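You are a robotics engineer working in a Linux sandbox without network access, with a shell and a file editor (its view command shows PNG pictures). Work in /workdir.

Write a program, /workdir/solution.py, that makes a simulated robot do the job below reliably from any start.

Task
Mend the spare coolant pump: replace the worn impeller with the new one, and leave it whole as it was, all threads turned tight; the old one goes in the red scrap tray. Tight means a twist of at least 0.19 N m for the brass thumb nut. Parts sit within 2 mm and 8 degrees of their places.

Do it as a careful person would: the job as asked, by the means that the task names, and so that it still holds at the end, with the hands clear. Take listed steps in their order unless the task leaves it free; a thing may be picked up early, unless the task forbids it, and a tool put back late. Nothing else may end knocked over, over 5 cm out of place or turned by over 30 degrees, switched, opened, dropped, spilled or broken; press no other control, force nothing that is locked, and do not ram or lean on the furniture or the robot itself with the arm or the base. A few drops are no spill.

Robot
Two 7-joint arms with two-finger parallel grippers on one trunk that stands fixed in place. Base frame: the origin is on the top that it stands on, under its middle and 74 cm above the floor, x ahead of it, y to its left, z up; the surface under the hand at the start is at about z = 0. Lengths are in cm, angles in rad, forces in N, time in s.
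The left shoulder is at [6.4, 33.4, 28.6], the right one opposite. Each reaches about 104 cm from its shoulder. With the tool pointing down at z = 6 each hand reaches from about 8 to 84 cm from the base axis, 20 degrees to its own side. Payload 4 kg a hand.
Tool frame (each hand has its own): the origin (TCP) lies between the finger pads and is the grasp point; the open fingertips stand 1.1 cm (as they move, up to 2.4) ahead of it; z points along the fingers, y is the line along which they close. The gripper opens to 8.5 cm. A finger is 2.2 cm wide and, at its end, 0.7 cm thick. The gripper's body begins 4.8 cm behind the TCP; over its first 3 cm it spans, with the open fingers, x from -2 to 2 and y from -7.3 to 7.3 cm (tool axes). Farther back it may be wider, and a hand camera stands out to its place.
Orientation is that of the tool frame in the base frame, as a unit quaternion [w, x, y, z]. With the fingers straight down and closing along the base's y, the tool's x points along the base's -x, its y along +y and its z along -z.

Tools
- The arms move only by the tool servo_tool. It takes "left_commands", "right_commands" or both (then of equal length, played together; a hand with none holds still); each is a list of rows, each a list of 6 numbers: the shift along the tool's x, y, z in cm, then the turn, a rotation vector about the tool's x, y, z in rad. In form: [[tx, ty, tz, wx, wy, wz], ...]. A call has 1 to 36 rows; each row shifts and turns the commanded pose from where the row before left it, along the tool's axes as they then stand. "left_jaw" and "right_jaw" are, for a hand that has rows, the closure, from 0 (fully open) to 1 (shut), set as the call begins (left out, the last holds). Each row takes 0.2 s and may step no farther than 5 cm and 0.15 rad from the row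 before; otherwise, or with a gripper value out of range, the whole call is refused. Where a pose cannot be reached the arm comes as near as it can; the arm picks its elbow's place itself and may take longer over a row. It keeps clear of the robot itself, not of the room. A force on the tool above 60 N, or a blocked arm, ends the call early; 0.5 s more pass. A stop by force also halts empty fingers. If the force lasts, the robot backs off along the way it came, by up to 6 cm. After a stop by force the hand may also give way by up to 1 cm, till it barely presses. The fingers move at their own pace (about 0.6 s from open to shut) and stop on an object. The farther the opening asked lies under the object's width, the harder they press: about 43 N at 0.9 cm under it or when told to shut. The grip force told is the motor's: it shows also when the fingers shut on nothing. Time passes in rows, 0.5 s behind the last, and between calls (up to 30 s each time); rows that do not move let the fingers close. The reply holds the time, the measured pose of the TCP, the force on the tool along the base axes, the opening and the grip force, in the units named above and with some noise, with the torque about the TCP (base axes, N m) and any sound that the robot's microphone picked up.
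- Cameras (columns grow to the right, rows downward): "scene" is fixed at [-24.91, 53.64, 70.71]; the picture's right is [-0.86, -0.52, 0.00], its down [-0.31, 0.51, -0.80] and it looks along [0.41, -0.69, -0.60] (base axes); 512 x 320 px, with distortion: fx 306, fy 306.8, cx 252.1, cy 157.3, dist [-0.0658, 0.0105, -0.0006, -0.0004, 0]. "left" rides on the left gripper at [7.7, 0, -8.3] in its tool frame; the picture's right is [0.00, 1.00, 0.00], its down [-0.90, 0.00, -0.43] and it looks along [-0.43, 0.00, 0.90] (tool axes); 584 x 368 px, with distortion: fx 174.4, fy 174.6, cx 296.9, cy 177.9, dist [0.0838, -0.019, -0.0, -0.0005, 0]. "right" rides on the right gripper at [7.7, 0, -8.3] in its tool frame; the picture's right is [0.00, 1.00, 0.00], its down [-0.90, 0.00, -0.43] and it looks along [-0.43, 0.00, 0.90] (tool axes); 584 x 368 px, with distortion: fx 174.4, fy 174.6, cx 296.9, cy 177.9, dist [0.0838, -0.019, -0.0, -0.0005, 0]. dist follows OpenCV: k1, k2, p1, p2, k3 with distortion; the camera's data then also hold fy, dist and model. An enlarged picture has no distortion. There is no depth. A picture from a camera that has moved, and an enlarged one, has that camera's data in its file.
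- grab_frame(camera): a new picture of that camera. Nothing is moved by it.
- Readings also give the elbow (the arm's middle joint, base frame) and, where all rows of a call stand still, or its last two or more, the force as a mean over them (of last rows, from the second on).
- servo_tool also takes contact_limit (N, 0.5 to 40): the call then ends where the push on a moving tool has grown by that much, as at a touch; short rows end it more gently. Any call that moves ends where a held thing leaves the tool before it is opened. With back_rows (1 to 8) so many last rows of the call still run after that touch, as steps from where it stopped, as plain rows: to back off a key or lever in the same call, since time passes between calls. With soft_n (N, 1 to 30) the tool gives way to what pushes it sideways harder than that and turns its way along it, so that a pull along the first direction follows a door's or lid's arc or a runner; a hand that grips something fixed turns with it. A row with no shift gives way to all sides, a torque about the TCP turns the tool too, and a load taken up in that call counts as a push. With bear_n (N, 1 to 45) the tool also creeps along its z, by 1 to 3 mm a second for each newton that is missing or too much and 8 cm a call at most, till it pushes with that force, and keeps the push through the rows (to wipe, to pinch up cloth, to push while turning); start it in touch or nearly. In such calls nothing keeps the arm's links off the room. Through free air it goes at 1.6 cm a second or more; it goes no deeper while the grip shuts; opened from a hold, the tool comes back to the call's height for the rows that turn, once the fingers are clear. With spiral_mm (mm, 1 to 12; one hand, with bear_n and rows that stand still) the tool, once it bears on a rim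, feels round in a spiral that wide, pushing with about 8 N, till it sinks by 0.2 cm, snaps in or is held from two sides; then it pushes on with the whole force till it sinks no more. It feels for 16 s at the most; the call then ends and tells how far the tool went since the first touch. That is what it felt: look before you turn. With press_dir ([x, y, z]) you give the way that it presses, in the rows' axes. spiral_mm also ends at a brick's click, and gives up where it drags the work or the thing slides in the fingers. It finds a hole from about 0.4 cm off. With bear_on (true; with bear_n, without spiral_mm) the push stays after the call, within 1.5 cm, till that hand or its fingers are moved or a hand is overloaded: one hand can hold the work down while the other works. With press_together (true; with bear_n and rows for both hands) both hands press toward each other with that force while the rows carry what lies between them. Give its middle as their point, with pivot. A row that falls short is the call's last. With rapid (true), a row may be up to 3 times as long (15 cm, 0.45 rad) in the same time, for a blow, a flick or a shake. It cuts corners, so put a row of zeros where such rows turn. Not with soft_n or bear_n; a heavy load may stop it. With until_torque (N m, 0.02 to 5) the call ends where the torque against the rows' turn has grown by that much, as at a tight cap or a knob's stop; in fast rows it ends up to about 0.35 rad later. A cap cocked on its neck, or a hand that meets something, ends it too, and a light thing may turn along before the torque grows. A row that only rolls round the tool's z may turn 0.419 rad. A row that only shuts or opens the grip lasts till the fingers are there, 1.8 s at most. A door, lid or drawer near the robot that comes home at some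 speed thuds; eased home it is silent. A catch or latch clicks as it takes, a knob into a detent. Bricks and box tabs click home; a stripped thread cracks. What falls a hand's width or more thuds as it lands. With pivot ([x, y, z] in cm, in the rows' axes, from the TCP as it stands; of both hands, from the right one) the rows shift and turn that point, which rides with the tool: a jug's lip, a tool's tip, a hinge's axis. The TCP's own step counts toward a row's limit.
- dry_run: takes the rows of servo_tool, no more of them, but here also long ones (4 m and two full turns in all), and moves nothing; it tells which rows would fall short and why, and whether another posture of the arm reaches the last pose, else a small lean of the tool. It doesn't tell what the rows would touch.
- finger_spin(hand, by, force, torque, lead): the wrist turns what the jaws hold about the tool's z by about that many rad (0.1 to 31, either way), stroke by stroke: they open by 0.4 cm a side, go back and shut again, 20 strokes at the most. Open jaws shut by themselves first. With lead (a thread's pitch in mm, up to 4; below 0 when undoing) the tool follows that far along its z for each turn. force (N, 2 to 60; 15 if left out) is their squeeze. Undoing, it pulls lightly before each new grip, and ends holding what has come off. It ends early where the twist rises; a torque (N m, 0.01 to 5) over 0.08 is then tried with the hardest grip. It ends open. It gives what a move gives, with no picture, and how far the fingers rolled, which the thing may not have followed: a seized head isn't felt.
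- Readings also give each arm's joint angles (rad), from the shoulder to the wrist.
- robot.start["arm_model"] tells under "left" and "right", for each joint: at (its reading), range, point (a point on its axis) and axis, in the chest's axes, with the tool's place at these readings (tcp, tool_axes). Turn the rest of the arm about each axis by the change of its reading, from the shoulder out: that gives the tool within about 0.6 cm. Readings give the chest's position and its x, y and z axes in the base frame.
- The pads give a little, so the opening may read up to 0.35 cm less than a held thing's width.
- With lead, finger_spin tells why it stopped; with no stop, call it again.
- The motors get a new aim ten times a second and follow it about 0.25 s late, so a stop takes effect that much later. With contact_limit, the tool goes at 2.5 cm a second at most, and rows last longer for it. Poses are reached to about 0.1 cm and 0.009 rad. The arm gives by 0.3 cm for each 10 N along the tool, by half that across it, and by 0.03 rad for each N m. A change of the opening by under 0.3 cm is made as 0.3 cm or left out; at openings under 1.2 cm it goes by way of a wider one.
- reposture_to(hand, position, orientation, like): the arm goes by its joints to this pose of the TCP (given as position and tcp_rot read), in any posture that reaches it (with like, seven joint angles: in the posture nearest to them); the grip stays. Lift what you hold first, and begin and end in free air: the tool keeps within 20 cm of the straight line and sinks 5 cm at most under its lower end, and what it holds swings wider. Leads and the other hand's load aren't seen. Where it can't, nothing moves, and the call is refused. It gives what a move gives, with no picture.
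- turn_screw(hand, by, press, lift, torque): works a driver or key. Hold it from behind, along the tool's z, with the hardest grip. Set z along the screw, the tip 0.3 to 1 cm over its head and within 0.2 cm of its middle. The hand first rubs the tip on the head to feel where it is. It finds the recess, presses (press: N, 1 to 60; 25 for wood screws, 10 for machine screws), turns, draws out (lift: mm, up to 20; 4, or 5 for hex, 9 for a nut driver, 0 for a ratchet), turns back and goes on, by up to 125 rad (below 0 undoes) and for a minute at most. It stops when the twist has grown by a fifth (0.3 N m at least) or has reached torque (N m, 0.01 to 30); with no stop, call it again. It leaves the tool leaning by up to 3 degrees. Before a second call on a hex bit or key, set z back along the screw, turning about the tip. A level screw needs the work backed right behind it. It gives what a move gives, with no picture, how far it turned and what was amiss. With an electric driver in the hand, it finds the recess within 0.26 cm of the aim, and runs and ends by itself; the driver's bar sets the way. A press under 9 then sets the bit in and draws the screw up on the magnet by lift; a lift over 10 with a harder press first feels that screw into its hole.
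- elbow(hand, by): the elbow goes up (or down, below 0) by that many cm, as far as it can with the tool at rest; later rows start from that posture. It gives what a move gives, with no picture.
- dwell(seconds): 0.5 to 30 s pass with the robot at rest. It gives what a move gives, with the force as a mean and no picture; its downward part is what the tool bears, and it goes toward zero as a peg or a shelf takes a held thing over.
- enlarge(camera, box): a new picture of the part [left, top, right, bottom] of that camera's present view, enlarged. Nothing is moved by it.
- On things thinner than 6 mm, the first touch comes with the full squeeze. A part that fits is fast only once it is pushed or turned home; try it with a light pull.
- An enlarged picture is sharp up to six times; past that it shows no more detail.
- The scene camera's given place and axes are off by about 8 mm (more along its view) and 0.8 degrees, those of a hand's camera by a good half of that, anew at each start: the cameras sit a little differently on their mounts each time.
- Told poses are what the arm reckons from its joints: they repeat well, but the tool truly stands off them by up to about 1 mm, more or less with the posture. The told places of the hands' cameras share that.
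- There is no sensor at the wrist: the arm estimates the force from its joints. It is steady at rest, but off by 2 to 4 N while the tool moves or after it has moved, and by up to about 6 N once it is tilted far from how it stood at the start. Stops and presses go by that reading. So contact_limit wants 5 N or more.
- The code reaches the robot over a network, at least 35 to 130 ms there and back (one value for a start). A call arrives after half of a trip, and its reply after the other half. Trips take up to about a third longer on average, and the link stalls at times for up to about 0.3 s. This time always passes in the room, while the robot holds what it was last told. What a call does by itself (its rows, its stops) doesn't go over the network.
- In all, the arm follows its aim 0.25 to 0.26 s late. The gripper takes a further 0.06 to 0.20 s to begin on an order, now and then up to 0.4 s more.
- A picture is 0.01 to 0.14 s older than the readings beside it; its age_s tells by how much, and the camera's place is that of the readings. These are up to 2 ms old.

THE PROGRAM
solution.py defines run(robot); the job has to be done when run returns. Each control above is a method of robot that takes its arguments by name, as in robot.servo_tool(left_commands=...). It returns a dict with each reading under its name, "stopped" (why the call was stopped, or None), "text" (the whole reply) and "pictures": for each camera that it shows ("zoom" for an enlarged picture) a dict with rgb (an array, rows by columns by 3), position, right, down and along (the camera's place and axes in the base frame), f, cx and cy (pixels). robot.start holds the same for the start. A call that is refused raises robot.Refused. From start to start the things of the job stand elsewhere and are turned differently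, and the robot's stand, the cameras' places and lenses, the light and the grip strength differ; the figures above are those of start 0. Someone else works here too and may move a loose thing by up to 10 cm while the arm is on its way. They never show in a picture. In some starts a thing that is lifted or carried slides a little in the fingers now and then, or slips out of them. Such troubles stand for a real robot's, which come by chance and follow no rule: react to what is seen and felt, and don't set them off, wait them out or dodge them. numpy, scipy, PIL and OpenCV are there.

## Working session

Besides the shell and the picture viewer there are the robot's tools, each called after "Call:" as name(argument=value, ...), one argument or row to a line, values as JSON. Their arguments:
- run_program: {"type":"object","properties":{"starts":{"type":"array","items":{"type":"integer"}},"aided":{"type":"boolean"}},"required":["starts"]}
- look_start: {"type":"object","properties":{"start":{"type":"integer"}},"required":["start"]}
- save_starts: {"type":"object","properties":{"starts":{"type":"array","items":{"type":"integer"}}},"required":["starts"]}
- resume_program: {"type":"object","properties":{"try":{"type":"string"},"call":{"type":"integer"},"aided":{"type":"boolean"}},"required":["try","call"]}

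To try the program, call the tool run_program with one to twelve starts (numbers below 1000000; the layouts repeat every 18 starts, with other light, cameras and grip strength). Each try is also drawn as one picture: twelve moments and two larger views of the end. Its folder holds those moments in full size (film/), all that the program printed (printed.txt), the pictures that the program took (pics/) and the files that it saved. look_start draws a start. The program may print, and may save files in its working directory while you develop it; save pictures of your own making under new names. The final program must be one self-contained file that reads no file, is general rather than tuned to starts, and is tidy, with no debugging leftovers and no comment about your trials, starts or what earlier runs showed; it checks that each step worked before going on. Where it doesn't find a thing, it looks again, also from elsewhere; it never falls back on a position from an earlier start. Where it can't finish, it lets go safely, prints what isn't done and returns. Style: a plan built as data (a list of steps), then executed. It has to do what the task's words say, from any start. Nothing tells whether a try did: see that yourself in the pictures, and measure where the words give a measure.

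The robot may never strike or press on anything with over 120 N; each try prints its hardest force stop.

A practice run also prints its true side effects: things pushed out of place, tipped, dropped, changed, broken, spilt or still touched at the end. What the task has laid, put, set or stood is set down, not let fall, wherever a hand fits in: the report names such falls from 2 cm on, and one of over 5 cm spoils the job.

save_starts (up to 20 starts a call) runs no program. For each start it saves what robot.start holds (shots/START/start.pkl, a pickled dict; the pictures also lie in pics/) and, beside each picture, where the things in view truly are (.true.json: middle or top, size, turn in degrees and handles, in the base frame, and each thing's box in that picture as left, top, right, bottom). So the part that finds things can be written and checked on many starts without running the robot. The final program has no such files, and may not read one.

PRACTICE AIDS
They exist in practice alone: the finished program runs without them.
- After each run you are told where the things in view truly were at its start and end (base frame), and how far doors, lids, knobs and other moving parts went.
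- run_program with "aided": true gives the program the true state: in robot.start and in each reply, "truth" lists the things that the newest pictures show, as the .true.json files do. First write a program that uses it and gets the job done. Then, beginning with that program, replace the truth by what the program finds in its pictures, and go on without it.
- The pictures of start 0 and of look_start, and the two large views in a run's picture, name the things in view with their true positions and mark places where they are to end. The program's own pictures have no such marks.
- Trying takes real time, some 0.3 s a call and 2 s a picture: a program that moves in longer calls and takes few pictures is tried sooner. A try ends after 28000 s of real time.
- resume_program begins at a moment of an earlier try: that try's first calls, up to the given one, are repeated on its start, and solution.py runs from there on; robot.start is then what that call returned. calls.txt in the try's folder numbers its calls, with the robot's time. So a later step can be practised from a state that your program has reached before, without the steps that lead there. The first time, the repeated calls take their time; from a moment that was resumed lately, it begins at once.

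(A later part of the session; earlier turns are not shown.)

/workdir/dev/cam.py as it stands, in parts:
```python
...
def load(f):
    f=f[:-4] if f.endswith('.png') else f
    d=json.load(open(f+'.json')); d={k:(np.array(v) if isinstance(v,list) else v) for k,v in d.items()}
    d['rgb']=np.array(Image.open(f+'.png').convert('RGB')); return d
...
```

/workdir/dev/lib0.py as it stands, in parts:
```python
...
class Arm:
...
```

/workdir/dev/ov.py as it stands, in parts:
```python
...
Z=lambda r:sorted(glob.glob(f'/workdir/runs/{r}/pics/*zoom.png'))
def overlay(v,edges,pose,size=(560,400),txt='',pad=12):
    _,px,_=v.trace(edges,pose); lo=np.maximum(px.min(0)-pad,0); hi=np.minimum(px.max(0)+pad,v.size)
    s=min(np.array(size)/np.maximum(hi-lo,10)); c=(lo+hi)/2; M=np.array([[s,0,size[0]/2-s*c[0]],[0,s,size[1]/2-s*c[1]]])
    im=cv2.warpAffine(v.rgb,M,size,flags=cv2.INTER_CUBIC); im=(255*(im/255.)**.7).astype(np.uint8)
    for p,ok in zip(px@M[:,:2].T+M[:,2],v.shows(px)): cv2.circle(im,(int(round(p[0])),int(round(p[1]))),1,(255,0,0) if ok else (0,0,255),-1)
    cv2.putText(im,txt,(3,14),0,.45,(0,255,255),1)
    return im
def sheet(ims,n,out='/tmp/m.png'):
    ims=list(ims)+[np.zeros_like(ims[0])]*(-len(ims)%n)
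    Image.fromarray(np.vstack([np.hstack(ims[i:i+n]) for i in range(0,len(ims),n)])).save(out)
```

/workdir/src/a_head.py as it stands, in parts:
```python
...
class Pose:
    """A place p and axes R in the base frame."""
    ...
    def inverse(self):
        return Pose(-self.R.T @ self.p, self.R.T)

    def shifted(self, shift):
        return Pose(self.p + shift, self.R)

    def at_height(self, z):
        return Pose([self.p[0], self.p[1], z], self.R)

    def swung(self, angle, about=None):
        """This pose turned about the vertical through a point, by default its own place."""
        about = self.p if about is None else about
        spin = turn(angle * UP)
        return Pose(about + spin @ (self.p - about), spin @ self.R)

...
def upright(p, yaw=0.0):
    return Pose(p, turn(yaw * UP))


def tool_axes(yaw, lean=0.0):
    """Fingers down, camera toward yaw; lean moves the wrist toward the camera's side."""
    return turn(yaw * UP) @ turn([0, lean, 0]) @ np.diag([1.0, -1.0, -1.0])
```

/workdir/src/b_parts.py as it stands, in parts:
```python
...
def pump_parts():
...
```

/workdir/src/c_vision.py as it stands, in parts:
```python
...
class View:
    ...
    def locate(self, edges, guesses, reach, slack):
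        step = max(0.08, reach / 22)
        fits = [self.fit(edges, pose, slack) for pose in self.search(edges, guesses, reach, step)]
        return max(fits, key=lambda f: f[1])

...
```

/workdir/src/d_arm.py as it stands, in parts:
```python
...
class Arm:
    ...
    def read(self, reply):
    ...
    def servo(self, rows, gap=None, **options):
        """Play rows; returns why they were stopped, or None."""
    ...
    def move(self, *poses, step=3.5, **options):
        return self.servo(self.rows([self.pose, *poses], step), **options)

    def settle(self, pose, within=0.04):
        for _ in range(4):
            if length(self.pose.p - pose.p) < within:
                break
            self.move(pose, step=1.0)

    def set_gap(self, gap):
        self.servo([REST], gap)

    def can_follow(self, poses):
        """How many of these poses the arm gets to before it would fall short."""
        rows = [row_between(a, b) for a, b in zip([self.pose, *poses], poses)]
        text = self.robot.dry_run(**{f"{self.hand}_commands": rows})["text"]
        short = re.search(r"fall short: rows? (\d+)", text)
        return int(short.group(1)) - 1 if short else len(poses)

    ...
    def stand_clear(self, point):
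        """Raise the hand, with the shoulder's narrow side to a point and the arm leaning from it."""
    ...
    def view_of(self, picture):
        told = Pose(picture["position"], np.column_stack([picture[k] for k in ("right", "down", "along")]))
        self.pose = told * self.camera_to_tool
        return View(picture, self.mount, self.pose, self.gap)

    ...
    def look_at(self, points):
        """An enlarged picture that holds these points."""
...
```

```bash
cd /workdir && cat dev/ov.py dev/cam.py dev/t_cal.py dev/lib0.py dev/mont.py
```

```text
import sys,glob; sys.path.insert(0,'/workdir/dev')
from cam import load
from PIL import Image
for f in sorted(glob.glob('/workdir/src/*.py')): exec(open(f).read())
np.set_printoptions(precision=3, suppress=True, linewidth=170)
Z=lambda r:sorted(glob.glob(f'/workdir/runs/{r}/pics/*zoom.png'))
def overlay(v,edges,pose,size=(560,400),txt='',pad=12):
    _,px,_=v.trace(edges,pose); lo=np.maximum(px.min(0)-pad,0); hi=np.minimum(px.max(0)+pad,v.size)
    s=min(np.array(size)/np.maximum(hi-lo,10)); c=(lo+hi)/2; M=np.array([[s,0,size[0]/2-s*c[0]],[0,s,size[1]/2-s*c[1]]])
    im=cv2.warpAffine(v.rgb,M,size,flags=cv2.INTER_CUBIC); im=(255*(im/255.)**.7).astype(np.uint8)
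    for p,ok in zip(px@M[:,:2].T+M[:,2],v.shows(px)): cv2.circle(im,(int(round(p[0])),int(round(p[1]))),1,(255,0,0) if ok else (0,0,255),-1)
    cv2.putText(im,txt,(3,14),0,.45,(0,255,255),1)
    return im
def sheet(ims,n,out='/tmp/m.png'):
    ims=list(ims)+[np.zeros_like(ims[0])]*(-len(ims)%n)
    Image.fromarray(np.vstack([np.hstack(ims[i:i+n]) for i in range(0,len(ims),n)])).save(out)
import json, numpy as np, cv2
from PIL import Image
np.set_printoptions(precision=3, suppress=True, linewidth=160)
def load(f):
    f=f[:-4] if f.endswith('.png') else f
    d=json.load(open(f+'.json')); d={k:(np.array(v) if isinstance(v,list) else v) for k,v in d.items()}
    d['rgb']=np.array(Image.open(f+'.png').convert('RGB')); return d
def K(d): return np.array([[d['f'],0,d['cx']],[0,d.get('fy',d['f']),d['cy']],[0,0,1.]])
def ray(d,uv):
    n=cv2.undistortPoints(np.array(uv,float).reshape(-1,1,2),K(d),np.array(d.get('dist',np.zeros(5)),float)).reshape(-1,2)
    return n[:,:1]*d['right']+n[:,1:]*d['down']+d['along']
def onplane(d,uv,ax,val):
    r=ray(d,uv); t=(val-d['position'][ax])/r[:,ax]; return d['position']+r*t[:,None]
def proj(d,P):
    v=np.array(P,float)-d['position']; c=np.stack([v@d['right'],v@d['down'],v@d['along']],-1)
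    x,y=c[...,0]/c[...,2],c[...,1]/c[...,2]
    k=d.get('dist',np.zeros(5)); r2=x*x+y*y; g=1+k[0]*r2+k[1]*r2**2
    return np.stack([d['f']*(x*g+2*k[2]*x*y+k[3]*(r2+2*x*x))+d['cx'],d.get('fy',d['f'])*(y*g+k[2]*(r2+2*y*y)+2*k[3]*x*y)+d['cy']],-1)
def planeview(d,o,ex,ey,xr,yr,s,grid=0,gain=1):
    X,Y=np.meshgrid(np.arange(xr[0],xr[1],1/s),np.arange(yr[1],yr[0],-1/s))
    uv=proj(d,np.array(o)+X[...,None]*np.array(ex)+Y[...,None]*np.array(ey)).astype(np.float32)
    im=cv2.remap(d['rgb'],uv[...,0],uv[...,1],cv2.INTER_CUBIC)
    im=(255*(im/255.)**(1/gain)).astype(np.uint8)
    if grid:
        o=im.copy()
        for x in np.arange(np.ceil(xr[0]/grid)*grid,xr[1],grid):
            c=int(round((x-xr[0])*s)); cv2.line(o,(c,0),(c,im.shape[0]),(0,255,255),1); cv2.putText(im,'%g'%x,(c,10),0,.35,(255,255,0),1)
        for y in np.arange(np.ceil(yr[0]/grid)*grid,yr[1],grid):
            c=int(round((yr[1]-y)*s)); cv2.line(o,(0,c),(im.shape[1],c),(0,255,255),1); cv2.putText(im,'%g'%y,(0,c),0,.35,(255,255,0),1)
        im=cv2.addWeighted(im,.8,o,.2,0)
    return im
import sys,glob; sys.path.insert(0,'dev')
from cam import load
for f in ['a_head','b_parts','c_vision']: exec(open(f'src/{f}.py').read())
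np.set_printoptions(precision=3, suppress=True, linewidth=170)
for s,c in [(0,(11.2,-10)),(1,(13.8,15)),(3,(11.2,-10)),(7,(8.8,10)),(9,(11.2,-10)),(12,(13.8,20))]:
    fs=sorted(glob.glob(f'runs/015_start{s}/pics/*zoom.png'))[2:]
    P0=upright([*c,0],np.pi/2); obs=[]; sup=[]
    for f in fs:
        v=View(load(f),np.zeros(6)); p,q=v.locate(closed_pump_edges,[P0],1.5,[1,1,1,.01,.01,.03]); sup.append(q)
        obs.append((v,v.match(closed_pump_edges,p,2)))
    n=len(obs)
    def res(x):
        out=[x[:3]/.4,x[3:6]/.006,x[9:]/np.tile([.04]*3+[.001]*3,n)]
        for i,(v,(pts,px,nr,w,_)) in enumerate(obs):
            v.remount(x[:6]); e=x[9+6*i:15+6*i]; P=upright([x[6],x[7],0],x[8]); W=P(pts); C=P([0,0,14]); W=(W-C)@turn(e[3:]).T+C+e[:3]
            r=((v.project(W)-px)*nr).sum(1); out.append(w*np.tanh(r/1.5)*1.5)
        return np.concatenate(out)
    r=least_squares(res,np.r_[np.zeros(6),c,np.pi/2,np.zeros(6*n)],x_scale='jac'); x=r.x
    print(s,np.round(sup,2),'mount',x[:3],x[3:6]/DEG,'pump',x[6:8]-c,x[8]/DEG,'rms',np.sqrt((r.fun**2).mean()).round(2))
    print((x[9:].reshape(-1,6)*[10,10,10,1000,1000,1000]).T.round(1)[:3])
import numpy as np, pickle
from scipy.spatial.transform import Rotation as Rot
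np.set_printoptions(precision=3, suppress=True, linewidth=160)
def down(yaw):
    x=np.array([np.cos(yaw),np.sin(yaw),0]); z=np.array([0,0,-1.0])
    return np.column_stack([x,np.cross(z,x),z])
class Arm:
    def __init__(s,robot,h):
        s.r=robot; s.h=h; s.take(robot.start)
    def take(s,r):
        s.last=r
        if s.h+'_position' in r:
            s.p=np.array(r[s.h+'_position'],float)
            w,x,y,z=r[s.h+'_tcp_rot']; s.R=Rot.from_quat([x,y,z,w]).as_matrix()
            s.F=np.array(r[s.h+'_ft_force']); s.T=np.array(r[s.h+'_ft_torque']); s.gap=r[s.h+'_finger_gap']; s.ff=r[s.h+'_finger_force']; s.q=np.array(r[s.h+'_joint angles'])
        return r
    def show(s,tag=''):
        print(tag,'t',s.last.get('clock'),'p',s.p,'yaw %.1f'%np.degrees(np.arctan2(s.R[1,0],s.R[0,0])),'z',s.R[:2,2],'F',s.F,'T',s.T,'gap',s.gap,s.ff,'q',s.q,'stop',s.last.get('stopped'))
    def extra(s):
        print('   >>',[l for l in s.last['text'].split('\n') if not l.startswith(('left_','right_','chest','clock'))])
    def rows(s,p,R,step=4.0,turn=0.14):
        p=np.array(p,float); rv=Rot.from_matrix(s.R.T@R).as_rotvec()
        n=max(1,int(np.ceil(max(np.linalg.norm(p-s.p)/step,np.linalg.norm(rv)/turn))))
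        out=[]
        for i in range(n):
            Ri=s.R@Rot.from_rotvec(rv*i/n).as_matrix()
            out.append([float(v) for v in np.r_[Ri.T@(p-s.p)/n,rv/n]])
        return out
    def servo(s,rows,jaw=None,**k):
        a={s.h+'_commands':rows}
        if jaw is not None: a[s.h+'_jaw']=float(jaw)
        return s.take(s.r.servo_tool(**a,**k))
    def go(s,p,R=None,step=4.0,jaw=None,**k):
        rows=s.rows(p,s.R if R is None else R,step)
        for i in range(0,len(rows),36):
            r=s.servo(rows[i:i+36],jaw,**k)
            if r['stopped']: break
        return r
    def jaw(s,j,n=1): return s.servo([[0]*6]*n,j)
    def zoom(s,P,times=4,cam=None):
        c=s.p+s.R@np.array([7.7,0,-8.3]); d=s.R.T@(np.array(P)-c)
        X=d[1]; Y=d@[-.9025,0,-.4308]; Z=d@[-.4308,0,.9025]
        u=296.9+174.4*X/Z; v=177.9+174.4*Y/Z
        w=292/times; h=184/times
        return s.r.enlarge(camera=s.h,box=[int(u-w),int(v-h),int(u+w),int(v+h)])
def jaw_for(g): return float(np.clip(1-g/8.5,0,1))
def truth(r,name): return [t for t in r['truth'] if t['name']==name]
from scipy.optimize import least_squares
def fk(m,q):
    R=np.eye(3); t=np.zeros(3)
    for a,p,q0,qi in zip(m['axis'],m['point'],m['at'],q):
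        Ri=Rot.from_rotvec(np.array(a)*(qi-q0)).as_matrix(); p=np.array(p)
        t=t+R@(p-Ri@p); R=R@Ri
    return R@np.array(m['tcp'])+t+[0,0,28.58], R@np.array(m['tool_axes']).T
def ik(m,p,R):
    b=np.array(m['point'][0]); sg=m['axis'][0][2]
    W=np.array(p)-31*R[:,2]
    az=np.arctan2(W[1]-b[1],W[0]-b[0]); yaw=np.arctan2(R[1,0],R[0,0])
    x0=[sg*az,0.4,1.5,0,1.2,sg*((yaw-az+np.pi)%(2*np.pi)-np.pi)]
    def res(x):
        pp,RR=fk(m,np.insert(x,2,0)); return np.r_[pp-p,30*Rot.from_matrix(R.T@RR).as_rotvec()]
    s=least_squares(res,x0); return np.insert(s.x,2,0)
def repost(A,p,R):
    q=ik(MODEL[A.h],p,R); x,y,z,w=Rot.from_matrix(R).as_quat()
    return A.take(A.r.reposture_to(hand=A.h,position=[float(v) for v in p],orientation=[float(v) for v in (w,x,y,z)],like=[float(v) for v in q]))
MODEL= {'left': {'at': [0.74508, 0.61453, -0.05899, 0.81647, 0.03438, 1.71164, 2.35305], 'range': [[-3.05433, 3.05433], [-2.19911, 2.19911], [-3.05433, 3.05433], [0.03491, 2.53073], [-3.05433, 3.05433], [-2.04204, 2.04204], [-3.05433, 3.05433]], 'point': [[6.0, 33.0, -12.83], [6.36, 33.4, 0.0], [15.71, 25.64, 17.19], [24.18, 16.97, 34.4], [38.27, 1.88, 37.34], [45.65, -5.57, 38.83], [45.64, -5.57, 22.08]], 'axis': [[0.0, 0.0, -1.0], [0.678, 0.7351, 0.0], [0.4238, -0.3909, 0.8171], [0.7122, 0.7011, -0.034], [0.698, -0.7023, 0.14], [0.7092, 0.705, 0.0001], [-0.0002, 0.0004, -1.0]], 'slides': [False, False, False, False, False, False, False], 'tcp': [45.63, -5.57, 7.88], 'tool_axes': [[-1.0, -0.0001, 0.0002], [-0.0001, 1.0, 0.0004], [-0.0002, 0.0004, -1.0]]}, 'right': {'at': [0.44227, 0.23824, 1.05016, 1.42855, -0.21363, 1.59139, -2.55411], 'range': [[-3.05433, 3.05433], [-2.19911, 2.19911], [-3.05433, 3.05433], [0.03491, 2.53073], [-3.05433, 3.05433], [-2.04204, 2.04204], [-3.05433,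 3.05433]], 'point': [[6.0, -33.0, -12.83], [6.23, -33.49, 0.0], [10.99, -31.94, 20.45], [15.83, -29.3, 40.76], [33.48, -40.39, 41.08], [42.29, -46.28, 41.31], [42.38, -46.17, 24.56]], 'axis': [[0.0, 0.0, 1.0], [-0.428, 0.9038, 0.0], [-0.2133, -0.101, -0.9718], [0.549, 0.8104, -0.2047], [-0.8302, 0.557, -0.0215], [0.557, 0.8305, 0.0074], [-0.0049, -0.0056, 1.0]], 'slides': [False, False, False, False, False, False, False], 'tcp': [42.45, -46.09, 10.36], 'tool_axes': [[-1.0, 0.0034, -0.0049], [0.0033, 1.0, 0.0056], [0.0049, 0.0056, -1.0]]}}
def roll(A,by,jaw=None,**k):
    n=int(np.ceil(abs(by)/0.41))
    return A.servo([[0,0,0,0,0,by/n]]*n,jaw,**k)
def yaw_of(R): return np.arctan2(R[1,0],R[0,0])
def repost_q(A,q):
    p,R=fk(MODEL[A.h],q); x,y,z,w=Rot.from_matrix(R).as_quat()
    return A.take(A.r.reposture_to(hand=A.h,position=[float(v) for v in p],orientation=[float(v) for v in (w,x,y,z)],like=[float(v) for v in q]))
def dry(A,poses):
    p,R=A.p,A.R; rows=[]
    for p2,R2 in poses:
        rows.append([float(v) for v in np.r_[R.T@(np.array(p2)-p),Rot.from_matrix(R.T@R2).as_rotvec()]]); p,R=np.array(p2),R2
    return A.r.dry_run(**{A.h+'_commands':rows})['text']
def zoom_scene(robot,P,times,cam=None):
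    d=cam or robot.start['pictures']['scene']; v=np.array(P)-d['position']
    u=d['cx']+d['f']*(v@d['right'])/(v@d['along']); w=d['cy']+d['f']*(v@d['down'])/(v@d['along'])
    a=256/times; b=160/times
    u=np.clip(u,a,512-a); w=np.clip(w,b,320-b)
    return robot.enlarge(camera='scene',box=[int(u-a),int(w-b),int(u+a),int(w+b)])
import sys
from PIL import Image
out=sys.argv[1]; n=int(sys.argv[2]); fs=sys.argv[3:]
ims=[Image.open(f) for f in fs]
w=max(i.width for i in ims); h=max(i.height for i in ims)
M=Image.new('RGB',(w*n,h*((len(ims)+n-1)//n)))
for j,i in enumerate(ims): M.paste(i,((j%n)*w,(j//n)*h))
M.save(out)
```

```bash
cd /workdir && cat dev/e7.py; echo ------; cat dev/e8.py; echo -----; tail -30 runs/014_start0/calls.txt | cut -c1-200; ls runs/014_start0 runs/014_start0/pics; cat shots/0/pics/000_scene.true.json | head -c 3000
```

```text
Z=[[0]*6]
def run(robot):
    A=Arm(robot,'left'); R0=down(0)
    def put(P,z,gap,R=R0,zm=4):
        A.go([P[0],P[1],22],R); A.go([P[0],P[1],z+.6],R); A.go([P[0],P[1],z-.5],R,contact_limit=6,step=.2); A.show('put'); A.jaw(jaw_for(gap)); A.go([P[0],P[1],z+4],R); A.zoom([P[0],P[1],z-1.5],zm); A.go([P[0],P[1],22],R)
    def steps(name,n,d):
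      for k in range(n):
        A.servo([[0,0,-d,0,0,0]]+Z*2); print(A.p,A.F,A.gap,A.ff,[(t['centre'],t['tilt']) for t in truth(A.last,name)],A.last['stopped'])
    put((25,-16),2.7,3)
    A.go([11.2,-10,18],R0,jaw=jaw_for(3)); A.zoom([11.2,-10,11],4)
    A.go([11.2,-10,14.6],R0); A.go([11.2,-10,12.6],R0,contact_limit=6,step=.2); A.show('vanes'); A.go(A.p+[0,0,.25]);  A.jaw(1); A.show('imp'); A.zoom([11.2,-10,11],3)
    steps('worn impeller',6,.2)
    A.go([11.2,-10,21],R0,contact_limit=25);A.show('imp'); A.zoom([11.2,-10,15],2.5)
    put((9.3,17.2-3),4.4,3.5,R=down(-np.pi/2))
    A.go([11.2,-10,17],R0); A.zoom([11.2,-10,11.5],6)
    A.go([11.2,-10,17],down(-np.pi/4)); A.zoom([11.2,-10,11.5],6)
    A.go([17,-21,12],down(0)); A.zoom([15.1,-25.6,1.3],6)
------
def run(robot):
    L=Arm(robot,'left'); R=Arm(robot,'right')
    for h in ('left','right'): MODEL[h]=robot.start['arm_model'][h]
    A,B=(L,R) if abs(L.p[1])<abs(R.p[1]) else (R,L)
    side=1 if B.h=='left' else -1
    sg=MODEL[B.h]['axis'][0][2]
    az=-side*1.0; fa=side*0.2
    q=[sg*az,-0.25,sg*(az-fa),1.15,0,1.1,B.q[6]]
    try: repost_q(B,q)
    except robot.Refused as e: print('refused',e)
    B.show('park')
    A.go([30,0,42],down(side*np.pi/2)); robot.grab_frame(camera=A.h)
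    A.go([24,side*8,42],down(0)); A.show('sv'); r=robot.grab_frame(camera=A.h)
    robot.enlarge(camera=A.h,box=[0,0,320,202]); robot.enlarge(camera=A.h,box=[264,0,584,202])
    robot.grab_frame(camera='scene')
    c=truth(r,'pump cover')[0]['centre']
    for yaw,z,dx in ((0,31,4),(0,20,0),(-40,20,0),(45,20,0),(90,20,0),(135,20,0),(170,20,0),(170,31,4)):
        P=[max(c[0]+dx,13),np.clip(c[1],-14,14),z]
        A.go(P,down(side*np.radians(yaw))); A.servo([[0]*6]);
        if np.linalg.norm(A.p-P)>.3: A.show('short')
        A.zoom([c[0],c[1],13.5],2.3 if z<25 else 3.5)
-----
116 261.2 s enlarge
117 262.8 s servo_tool
118 264.3 s servo_tool
119 264.4 s enlarge
120 265.2 s servo_tool
121 267.8 s servo_tool
122 268.6 s servo_tool
123 269.8 s servo_tool
124 269.9 s enlarge
125 271.1 s servo_tool
126 272.3 s servo_tool
127 273.4 s servo_tool
128 274.6 s servo_tool
129 275.8 s servo_tool
130 277.0 s servo_tool
131 280.2 s servo_tool
132 280.3 s enlarge
133 283.3 s servo_tool
134 290.3 s servo_tool
135 291.7 s servo_tool
136 292.6 s servo_tool
137 293.4 s servo_tool
138 293.5 s enlarge
139 294.7 s servo_tool
140 300.4 s servo_tool
141 300.5 s enlarge
142 302.3 s servo_tool
143 302.4 s enlarge
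144 304.2 s servo_tool
145 304.2 s enlarge
runs/014_start0:
calls.txt
film
film.png
pics
printed.txt
solution.py

runs/014_start0/pics:
141_zoom.json
141_zoom.png
148_zoom.json
148_zoom.png
151_zoom.json
151_zoom.png
156_zoom.json
156_zoom.png
165_zoom.json
165_zoom.png
172_zoom.json
172_zoom.png
175_zoom.json
175_zoom.png
177_zoom.json
177_zoom.png
179_zoom.json
179_zoom.png
{"time_s": 0.0, "things": [{"name": "new impeller", "centre": [15.1, -25.6, 1.3], "size": [5.6, 5.6, 2.6], "yaw": 58.0, "tilt": 0, "foot_top_z": [0.0, 2.6], "box": [277, 167, 283, 178]}, {"name": "pump cover", "centre": [11.2, -10.0, 12.7], "size": [14.2, 8.4, 3.6], "yaw": -90.0, "tilt": 0, "foot_top_z": [10.9, 14.5], "box": [249, 164, 277, 191]}, {"name": "brass thumb nut", "centre": [11.2, -4.2, 12.5], "size": [2.4, 2.4, 1.5], "yaw": -90.0, "tilt": 0, "foot_top_z": [11.7, 13.2], "box": [249, 179, 258, 188]}, {"name": "brass thumb nut", "centre": [11.2, -15.8, 12.5], "size": [2.4, 2.4, 1.5], "yaw": -90.0, "tilt": 0, "foot_top_z": [11.7, 13.2], "box": [269, 160, 277, 168]}, {"name": "red scrap tray", "top": [9.3, 17.2, 0.4], "size": [14.0, 11.0], "yaw": -83.0}, {"name": "leaflet", "centre": [41.6, -38.2, 13.3], "size": [42.0, 19.3, 26.5], "yaw": -105.0, "tilt": 0, "foot_top_z": [0.0, 26.5], "box": [180, 66, 284, 169]}]}
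```

```bash
cd /workdir && python3 - <<'E'
import json,glob
for s in range(18):
    things={}
    for f in glob.glob(f'shots/{s}/pics/*.true.json'):
        d=json.load(open(f))
        L=d if isinstance(d,list) else d.get('things',d)
        for t in L: things[t['name']]=t
    print(s,'; '.join(f"{n} {[round(v,1) for v in t.get('middle',t.get('top'))[:2]]} {t.get('turn_deg',t.get('turn'))}" for n,t in things.items() if not n.startswith(('pump nut','pump cover','pump keeper','thumb','worn'))))
E
```

```text
Traceback (most recent call last):
  File "<stdin>", line 8, in <module>
  File "<stdin>", line 8, in <genexpr>
TypeError: 'NoneType' object is not subscriptable
```

View /workdir/start0/pics/000_scene.png

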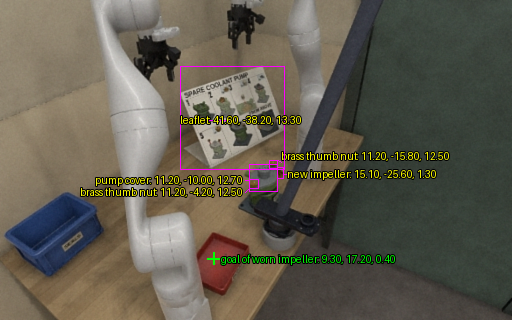

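```bash
cd /workdir && python3 - <<'E'
import json,glob
for s in range(18):
    things={}
    for f in glob.glob(f'shots/{s}/pics/*.true.json'):
        for t in json.load(open(f))['things']: things[t['name']]=t
    print(s,'; '.join(f"{n} {t.get('centre',t.get('top'))[:2]} {t.get('yaw')}" for n,t in things.items() if not n.startswith(('brass',))))
E
ls runs/00*/pics | head -80
```

```text
0 new impeller [15.1, -25.6] 58.0; pump cover [11.2, -10.0] -90.0; red scrap tray [9.3, 17.2] -83.0; leaflet [41.6, -38.2] -105.0
1 new impeller [2.1, 21.5] 20.0; pump cover [13.8, 15.0] 90.0; red scrap tray [11.3, -17.0] 120.0
2 new impeller [17.1, 23.7] -57.0; pump cover [13.8, 5.0] 90.0; red scrap tray [6.5, -16.7] 55.0
3 new impeller [25.8, -10.8] 50.0; pump cover [11.2, -10.0] -90.0; red scrap tray [21.3, 13.5] -96.0; leaflet [32.9, -43.3] -88.0
4 new impeller [15.6, -26.3] 104.0; pump cover [11.2, -10.0] -90.0; red scrap tray [24.3, 10.6] -114.0; leaflet [42.0, -31.5] -110.0
5 new impeller [18.1, -29.4] -167.0; pump cover [11.2, -10.0] -90.0; red scrap tray [6.9, 17.8] -95.0; leaflet [42.7, -35.4] -72.0
6 new impeller [19.4, 39.4] -81.0; pump cover [8.8, 10.0] 90.0; red scrap tray [6.4, -15.1] 101.0
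7 new impeller [16.5, -4.8] -36.0; pump cover [8.8, 10.0] 90.0; red scrap tray [1.0, -16.2] 59.0
8 new impeller [20.1, -30.5] 54.0; pump cover [11.2, -10.0] -90.0; red scrap tray [7.5, 16.4] -74.0; leaflet [50.1, -21.3] -88.0
9 new impeller [7.5, -23.2] 144.0; pump cover [11.2, -10.0] -90.0; leaflet [30.8, -41.3] -99.0
10 new impeller [17.7, 32.1] 112.0; pump cover [13.8, 15.0] 90.0; red scrap tray [4.3, -16.3] 78.0
11 new impeller [20.8, 19.9] -108.0; pump cover [13.8, 5.0] 90.0; red scrap tray [11.4, -13.2] 92.0
12 new impeller [23.4, 55.1] 110.0; pump cover [13.8, 20.0] 90.0; red scrap tray [18.7, -5.3] 61.0
13 new impeller [22.9, 29.9] 145.0; pump cover [13.8, 15.0] 90.0; red scrap tray [13.7, -11.6] 88.0
14 new impeller [18.2, 22.9] 50.0; pump cover [13.8, 5.0] 90.0; red scrap tray [20.3, -15.5] 93.0
15 new impeller [22.6, 28.1] 41.0; pump cover [13.8, 15.0] 90.0; red scrap tray [17.1, -10.3] 112.0
16 new impeller [23.4, 35.9] 172.0; pump cover [13.8, 15.0] 90.0; red scrap tray [18.5, -9.6] 62.0
17 new impeller [17.5, 19.6] 158.0; pump cover [13.8, 5.0] 90.0; red scrap tray [17.8, -18.5] 72.0
runs/002_start1/pics:
000_left.json
000_left.png
000_right.json
000_right.png
000_scene.json
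000_scene.png

runs/003_start3/pics:
000_left.json
000_left.png
000_right.json
000_right.png
000_scene.json
000_scene.png
001_zoom.json
001_zoom.png
002_zoom.json
002_zoom.png
003_zoom.json
003_zoom.png
004_zoom.json
004_zoom.png
005_zoom.json
005_zoom.png
006_zoom.json
006_zoom.png

runs/004_start0/pics:
000_left.json
000_left.png
000_right.json
000_right.png
000_scene.json
000_scene.png
003_left.json
003_left.png
005_scene.json
005_scene.png
006_zoom.json
006_zoom.png
010_left.json
010_left.png
011_scene.json
011_scene.png
012_zoom.json
012_zoom.png
014_zoom.json
014_zoom.png
016_zoom.json
016_zoom.png
018_zoom.json
018_zoom.png

runs/005_start0/pics:
000_left.json
000_left.png
000_right.json
000_right.png
000_scene.json
000_scene.png
004_left.json
004_left.png
005_zoom.json
005_zoom.png
008_left.json
008_left.png
009_zoom.json
009_zoom.png
012_zoom.json
012_zoom.png
014_zoom.json
014_zoom.png
015_zoom.json
015_zoom.png
018_zoom.json
018_zoom.png
019_zoom.json
019_zoom.png
```

```bash
cd /workdir && python3 dev/mont.py /tmp/m.png 3 runs/003_start3/pics/00[1-6]_zoom.png
```

```text
(no output)
```

View /tmp/m.png

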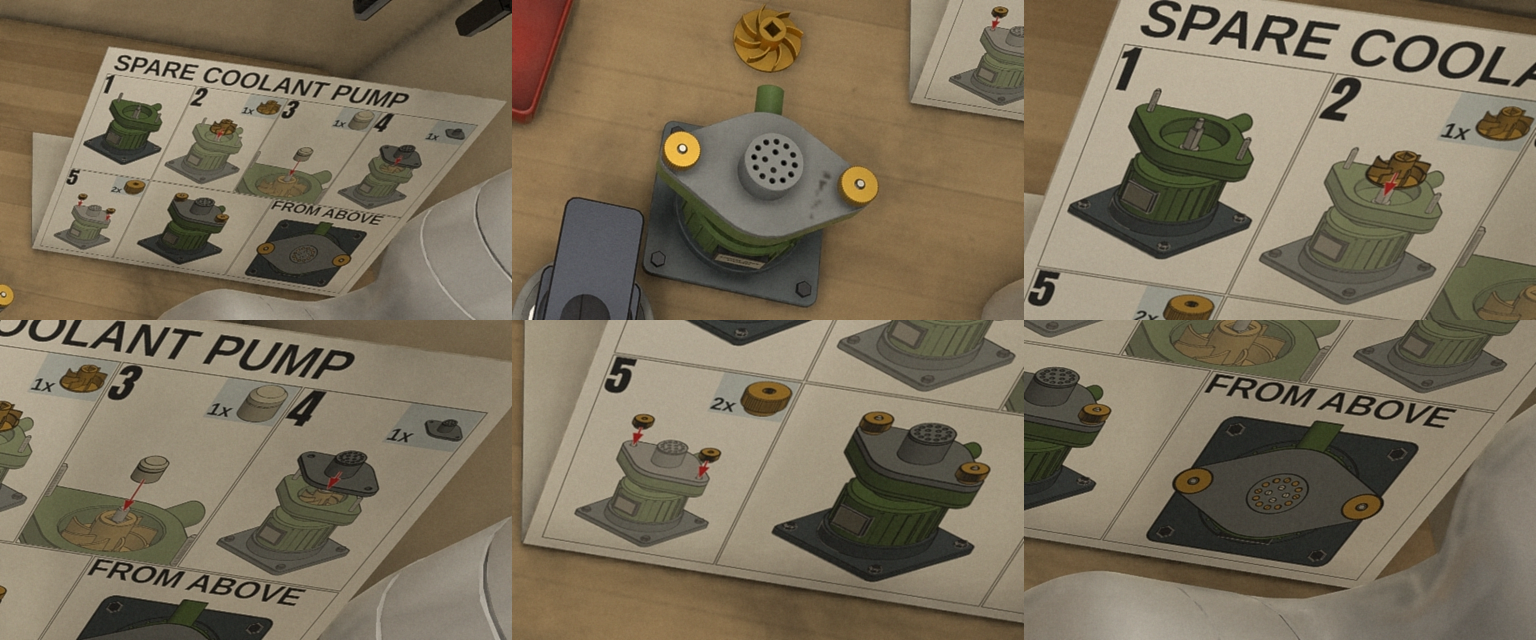

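```bash
cd /workdir && cat > dev/x0.py <<'E'

import pickle, base64, zlib
np.set_printoptions(precision=3, suppress=True, linewidth=170)
class Shim:
    def __init__(s, robot, start):
        s._r=robot; s.start=start; s.Refused=robot.Refused; s.last=None; s.truth={}
    def __getattr__(s,n):
        f=getattr(s._r,n)
        def g(**k):
            r=f(**k); s.last=r
            if r.get('truth'): s.truth=r['truth']
            return r
        return g
def tr(robot,name): return [(t['centre'],t['yaw'],t['tilt']) for t in robot.truth if t['name']==name]
def show(A,tag): print(tag,'p',A.pose.p,'yaw %.1f'%(A.pose.yaw/DEG),'F',A.force,'tw',A.twist,'gap',A.gap,(A.robot.last.get('stopped') or '')[:150])
def extra(A): print('   >>',[l for l in A.robot.last['text'].split('\n') if not l.startswith(('left_','right_','chest','clock'))])
def ps(p): return f'{p.p} yaw {p.yaw/DEG:.1f} tilt {p.tilt/DEG:.1f}'
def T(p,yaw=0,lean=0): return Pose(p,tool_axes(yaw*DEG,lean*DEG))
def around(pose,part,m): return pose(box((-part.radius-m,part.radius+m),(-min(part.radius,4.2)-m,min(part.radius,4.2)+m),(0,part.height)))
def pick(A,part,guess,yaw):
    z=guess.p[2]+part.hold+FINGERTIP
    A.move(A.pose.at_height(23),T([*guess.p[:2],23],yaw),T([*guess.p[:2],z+4],yaw),gap=part.opening); A.servo([REST])
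    v=A.look_at(around(guess,part,1))
    gs=[guess.swung(a) for a in np.arange(-9,10,3)*DEG] if part.period else [guess]
    pose,q=v.locate(part.edges,gs,1.0,[1,1,.05,.003,.003,.2 if part.period else 0]); print(part.name,'seen',ps(pose),q)
    G=T([*pose.p[:2],z],yaw); A.move(G.shifted(2*UP)); A.move(G,step=1); A.settle(G); A.set_gap(0); show(A,'grip')
    held=A.pose.inverse()*pose
    A.move(G.shifted(UP),step=.5); A.move(G.at_height(21))
    return held
def inhand(A,part,held):
    g=A.pose*held; v=A.look_at(around(g,part,.2))
    for sl in ([.3,.05,.1,.03,.03,.03],):
        pose,q=v.fit(part.edges,g,sl); print('inhand',ps(g.inverse()*pose),q)
    return A.pose.inverse()*pose
def lower(A,n,d=.2,lim=9):
    for k in range(n):
        A.servo([[0,0,d,0,0,0]],contact_limit=lim); show(A,'  low')
        if A.robot.last['stopped'] or abs(A.force[2])>12: break
def setup(robot):
    robot=Shim(robot,pickle.loads(zlib.decompress(base64.b64decode(START))))
    A=Arm(robot,'left'); A.mount=np.r_[0.189,0.15,-0.22,np.array([-0.189,0.282,0.094])*DEG]; A.servo([REST])
    return robot,A,pump_parts()
E
cat > dev/x1.py <<'E'
def run(robot):
    robot,A,P=setup(robot)
    imp=P['new impeller']
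    held=pick(A,imp,upright([15.1,-25.6,0],58*DEG),30)
    A.move(T([11.2,-10,20],-28)); A.servo([REST])
    held2=inhand(A,imp,held)
    goal=upright([*PUMP,13.2],0)*held.inverse(); print(ps(goal))
    A.move(goal); A.settle(goal); A.look_at(around(A.pose*held,imp,1)); print(tr(robot,'new impeller'))
    lower(A,22); A.look_at(around(A.pose*held,imp,1)); print(tr(robot,'new impeller'))
E
python3 dev/t_cal.py | head -4
python3 - <<'E'
import pickle,zlib,base64,numpy as np
s=pickle.load(open('/workdir/shots/0/start.pkl','rb'))
for k in s['pictures']: s['pictures'][k]['rgb']=np.zeros_like(s['pictures'][k]['rgb'])
open('/workdir/dev/start0.py','w').write('START=%r\n'%base64.b64encode(zlib.compress(pickle.dumps(s))))
print(s.keys())
E
```

```text
0 [0.98 0.97 0.95 0.98 0.92 0.89 0.91 0.82] mount [ 0.191  0.183 -0.194] [-0.08   0.267  0.098] pump [ 0.049 -0.074] 90.05037998808356 rms 0.51
[[ 0.   0.1 -0.3  0.   0.1 -0.   0.   0. ]
 [-0.1  0.1  0.1 -0.3  0.   0.2 -0.   0.1]
 [-0.  -0.1 -0.   0.1  0.1 -0.1  0.1 -0.1]]
dict_keys(['stopped', 'text', 'clock', 'left_position', 'left_tcp_rot', 'left_ft_force', 'left_ft_torque', 'left_finger_gap', 'left_finger_force', 'left_joint angles', 'left_elbow', 'right_position', 'right_tcp_rot', 'right_ft_force', 'right_ft_torque', 'right_finger_gap', 'right_finger_force', 'right_joint angles', 'right_elbow', 'chest position', 'chest axes', 'pictures', 'arm_model'])
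```

```bash
cd /workdir && sed -i 's/A.mount=np.r_\[0.189,0.15,-0.22,np.array(\[-0.189,0.282,0.094\])/A.mount=np.r_[0.191,0.183,-0.194,np.array([-0.08,0.267,0.098])/' dev/x0.py && echo 'PUMP=(11.249,-10.074)' >> dev/x0.py && cat src/*.py dev/start0.py dev/x0.py dev/x1.py > solution.py
```

```text
(no output)
```

Call:
resume_program(
  try="runs/014_start0",
  call=145,
  aided=true,
)

```text
start 0: the program ran to its end; ended at 344 s after 44 calls; force stops 0; side effects: none; picture: runs/016_start0/film.png
truly, at the start (base frame, cm): new impeller middle [15.1, -25.6, 1.3], turned 58.0 degrees; pump cover middle [11.2, -10.0, 12.7], turned -90.0 degrees; brass thumb nut middle [11.2, -4.2, 12.5], turned -90.0 degrees; brass thumb nut middle [11.2, -15.8, 12.5], turned -90.0 degrees; red scrap tray top [9.3, 17.2, 0.4], turned -83.0 degrees; leaflet middle [41.6, -38.2, 13.3], turned -105.0 degrees
truly, at the end (base frame, cm): new impeller middle [15.1, -25.6, 1.3], turned 58.0 degrees; pump cover middle [30.0, 7.9, 1.8], turned -90.0 degrees; white shaft cap middle [25.3, -16.0, 0.7], turned -72.0 degrees; brass thumb nut middle [25.0, -4.1, 0.8], turned 150.0 degrees; brass thumb nut middle [25.0, -10.1, 0.8], turned 151.0 degrees; worn impeller middle [9.1, 13.6, 1.7], turned 180.0 degrees; red scrap tray top [9.3, 17.2, 0.4], turned -83.0 degrees; leaflet middle [41.6, -38.2, 13.3], turned -105.0 degrees; red scrap tray middle [9.3, 17.2, 1.5], turned -83.0 degrees
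new impeller seen [ 15.142 -25.684  -0.016] yaw 57.9 tilt 0.1 0.808
grip p [ 15.59 -24.41  22.7 ] yaw 22.6 F [ 0.3 -0.1 -1.4] tw 0.08 gap 0.0 
inhand [ 0.014 -0.006  0.006] yaw 0.3 tilt 1.6 0.09203041476293357
[12.549 -9.764 35.916] yaw -35.3 tilt 179.8
[([15.1, -25.6, 1.3], 58.0, 0)]
  low p [12.53 -9.76 35.82] yaw -35.3 F [-0.7  1.4 -0.7] tw 0.03 gap 0.0 
  low p [12.55 -9.75 35.56] yaw -35.3 F [ 0.   0.3 -1.1] tw 0.01 gap 0.0 
  low p [12.53 -9.75 35.39] yaw -35.3 F [-1.5  0.8 -0.5] tw 0.14 gap 0.0 
  low p [12.54 -9.75 35.17] yaw -35.3 F [-0.3 -0.7  0. ] tw 0.06 gap 0.0 
  low p [12.53 -9.76 34.96] yaw -35.3 F [-0.5 -0.6  0.7] tw 0.11 gap 0.0 
  low p [12.54 -9.77 34.74] yaw -35.3 F [-0.2 -0.1 -0.5] tw 0.16 gap 0.0 
  low p [12.55 -9.76 34.53] yaw -35.3 F [ 1.3 -0.2  0.1] tw 0.08 gap 0.0 
  low p [12.51 -9.77 34.38] yaw -35.3 F [ 1.3 -0.2  0. ] tw 0.0 gap 0.0 
  low p [12.5  -9.73 34.17] yaw -35.3 F [ 0.2 -0.6 -0.2] tw 0.03 gap 0.0 
  low p [12.53 -9.74 33.93] yaw -35.3 F [-0.1 -0.3 -0.2] tw 0.01 gap 0.0 
  low p [12.52 -9.74 33.75] yaw -35.3 F [ 0.  -1.5  0. ] tw -0.09 gap 0.0 
  low p [12.51 -9.77 33.59] yaw -35.3 F [-0.9 -0.9 -0.5] tw -0.08 gap 0.0 
  low p [12.52 -9.75 33.36] yaw -35.3 F [-1.7  0.1  0.3] tw -0.02 gap 0.0 
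  low p [12.51 -9.74 33.13] yaw -35.3 F [-0.8  0.6  0.2] tw 0.03 gap 0.0 
  low p [12.52 -9.75 32.93] yaw -35.3 F [-1.6  0.1  1.1] tw 0.04 gap 0.0 
  low p [12.51 -9.78 32.74] yaw -35.3 F [-1.7  0.1 -1. ] tw 0.04 gap 0.0 
  low p [12.54 -9.76 32.59] yaw -35.3 F [-2.3  1.  -0.7] tw 0.07 gap 0.0 
  low p [12.55 -9.78 32.36] yaw -35.3 F [-2.3  0.5 -1.3] tw 0.06 gap 0.0 
  low p [12.54 -9.75 32.16] yaw -35.3 F [-1.2 -0.4  0. ] tw 0.17 gap 0.0 
  low p [12.54 -9.76 31.95] yaw -35.3 F [-1.  -1.3 -0.1] tw 0.08 gap 0.0 
  low p [12.55 -9.76 31.74] yaw -35.3 F [-1.4 -1.1  1. ] tw 0.09 gap 0.0 
  low p [12.54 -9.75 31.53] yaw -35.3 F [-1.  -0.7  2.1] tw 0.09 gap 0.0 
[([15.1, -25.6, 1.3], 58.0, 0)]
```

```bash
cd /workdir && cat > dev/x1.py <<'E'
def run(robot):
    robot,A,P=setup(robot)
    B=Arm(robot,'right'); B.read(robot.last)
    print(A.can_follow([T([15.1,-25.6,23],30),T([15.1,-25.6,4],30)]),robot.last['text'][:300])
    A.move(T([20,-12,23]))
    B.stand_clear(np.array([15.1,-25.6,0])); print(B.joints)
    for y in (-30,0,30): print(y,A.can_follow([T([15.1,-25.6,23],y),T([15.1,-25.6,4],y)]))
    imp=P['new impeller']
    held=pick(A,imp,upright([15.1,-25.6,0],58*DEG),0)
    if A.gap<1: return
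    A.move(T([11.2,-10,20],32)); A.servo([REST])
    held2=inhand(A,imp,held)
    goal=upright([*PUMP,13.2],90*DEG)*held.inverse(); print(ps(goal))
    A.move(goal); A.settle(goal); A.look_at(around(A.pose*held,imp,1)); print(tr(robot,'new impeller'))
    lower(A,15,.3); A.look_at(around(A.pose*held,imp,1)); print(tr(robot,'new impeller'))
E
cat src/*.py dev/start0.py dev/x0.py dev/x1.py > solution.py
```

```text
(no output)
```

Call:
resume_program(
  try="runs/014_start0",
  call=145,
  aided=true,
)

```text
start 0: the program ran to its end; ended at 334 s after 35 calls; force stops 0; side effects: pump impeller is still touched; picture: runs/017_start0/film.png
truly, at the start (base frame, cm): new impeller middle [15.1, -25.6, 1.3], turned 58.0 degrees; pump cover middle [11.2, -10.0, 12.7], turned -90.0 degrees; brass thumb nut middle [11.2, -4.2, 12.5], turned -90.0 degrees; brass thumb nut middle [11.2, -15.8, 12.5], turned -90.0 degrees; red scrap tray top [9.3, 17.2, 0.4], turned -83.0 degrees; leaflet middle [41.6, -38.2, 13.3], turned -105.0 degrees
truly, at the end (base frame, cm): new impeller middle [11.2, -10.1, 12.9], turned 89.0 degrees; pump cover middle [30.0, 7.9, 1.8], turned -90.0 degrees; white shaft cap middle [25.3, -16.0, 0.7], turned -72.0 degrees; brass thumb nut middle [25.0, -4.1, 0.8], turned 150.0 degrees; brass thumb nut middle [25.0, -10.1, 0.8], turned 151.0 degrees; worn impeller middle [9.1, 13.6, 1.7], turned 180.0 degrees; red scrap tray top [9.3, 17.2, 0.4], turned -83.0 degrees; red scrap tray middle [9.3, 17.2, 1.5], turned -83.0 degrees; leaflet middle [41.6, -38.2, 13.3], turned -105.0 degrees
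0 left hand would fall short: row 1, 2 (row 1: the arm would meet the other arm; short by 3.0 cm and 0.122 rad; another posture of the arm reaches the last pose)
[ 0.684 -0.251  0.881  0.75   0.     1.599 -2.553]
-30 1
0 2
30 2
new impeller seen [ 15.11  -25.675  -0.021] yaw 57.8 tilt 0.0 0.8
grip p [ 15.12 -25.68   4.04] yaw -0.1 F [-2.3  0.7 -0.4] tw -0.09 gap 2.18 
inhand [-0.132 -0.001  0.011] yaw -0.2 tilt 0.3 0.8892361532726852
[ 11.257 -10.073  17.262] yaw 32.1 tilt 179.6
[([11.2, -10.1, 14.5], 89.0, 0)]
  low p [ 11.23 -10.07  16.95] yaw 31.7 F [-1.8  1.2 -1.3] tw 0.18 gap 2.18 
  low p [ 11.24 -10.11  16.67] yaw 31.7 F [-0.7 -0.2 -0.9] tw 0.05 gap 2.18 
  low p [ 11.26 -10.1   16.36] yaw 31.7 F [-1.   0.  -0.3] tw 0.11 gap 2.18 
  low p [ 11.24 -10.11  16.03] yaw 31.7 F [-0.2 -1.  -1.2] tw 0.11 gap 2.18 
  low p [ 11.23 -10.09  15.77] yaw 31.7 F [ 0.6  1.2 -0.6] tw 0.06 gap 2.18 
  low p [ 11.24 -10.05  15.65] yaw 31.7 F [0.4 4.  2.6] tw 0.05 gap 2.18 
  low p [ 11.25 -10.05  15.64] yaw 31.7 F [-0.5  6.   8.3] tw 0.07 gap 2.18 
  low p [ 11.24 -10.06  15.62] yaw 31.7 F [-0.8  7.6 13.9] tw 0.07 gap 2.18 
[([11.2, -10.1, 12.9], 89.0, 1)]
```

```bash
cd /workdir && tail -3 runs/017_start0/calls.txt; ls runs/017_start0/pics; python3 dev/mont.py /tmp/m.png 2 $(ls runs/017_start0/pics/*zoom.png | tail -4)
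```

```text
178 333.1 s servo_tool
179 333.9 s servo_tool
180 334.0 s enlarge
182_zoom.json
182_zoom.png
192_zoom.json
192_zoom.png
204_zoom.json
204_zoom.png
209_zoom.json
209_zoom.png
218_zoom.json
218_zoom.png
```

View /tmp/m.png

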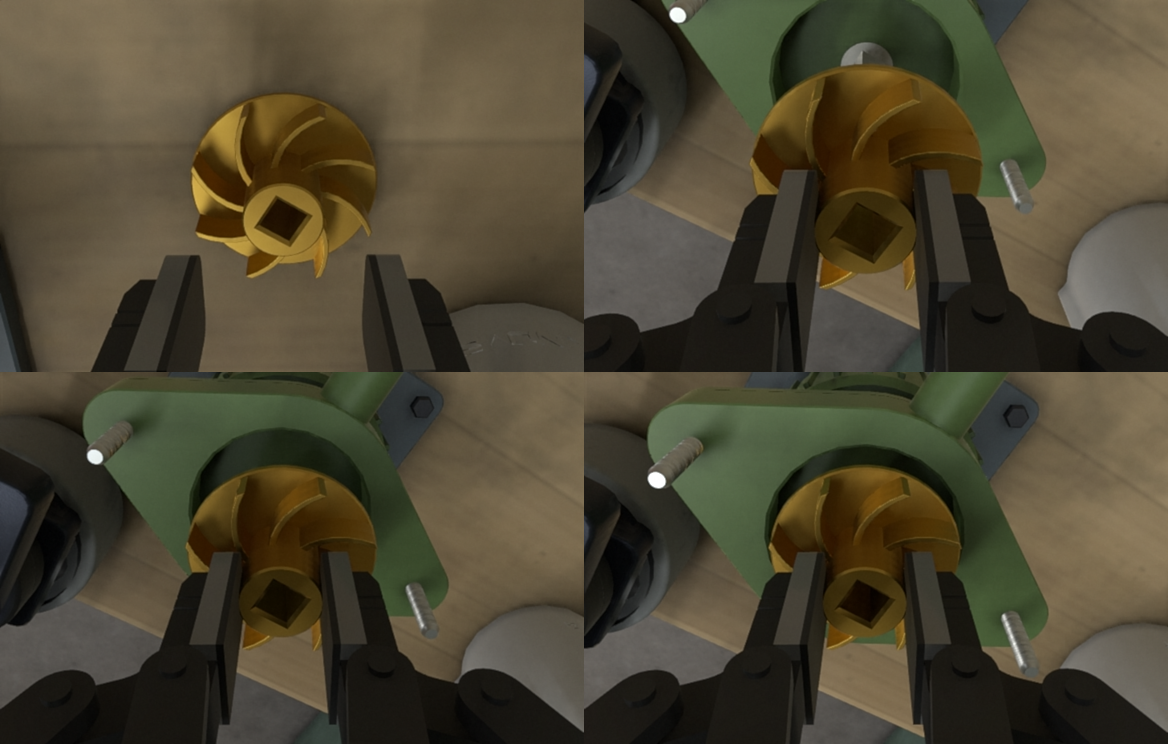

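```bash
cd /workdir && cat > /tmp/t.py <<'E'
exec(open('/workdir/dev/ov.py').read())
import pickle
S=pickle.load(open('shots/0/start.pkl','rb'))
class R: start=S
A=Arm(R,'left'); A.mount=np.r_[0.191,0.183,-0.194,np.array([-0.08,0.267,0.098])*DEG]
print(A.camera_to_tool.inverse().p, A.camera_to_tool.inverse().R)
ims=[]
for f,g in zip(Z('017_start0')[1:3],(3.5,2.2)):
    A.gap=g; v=A.view_of(load(f)); print(A.pose.p,A.pose.yaw/DEG)
    def ed(eye): return np.array([[1.1,s*g/2,z,0,0,1] for s in (-1,1) for z in np.linspace(-1.4,2.3,12)]+[[1.1,0,z,0,0,1] for z in np.linspace(-1.4,2.3,12)])
    ims.append(overlay(v,ed,A.pose,size=(800,600),pad=50))
sheet(ims,2)
E
python3 /tmp/t.py
```

```text
[ 7.671 -0.1   -8.351] [[ 0.    -0.902 -0.431]
 [ 1.    -0.     0.001]
 [-0.001 -0.431  0.902]]
[ 15.17  -25.811   8.091] -0.3021581929013259
[ 11.291 -10.205  19.985] 32.18350777708584
```

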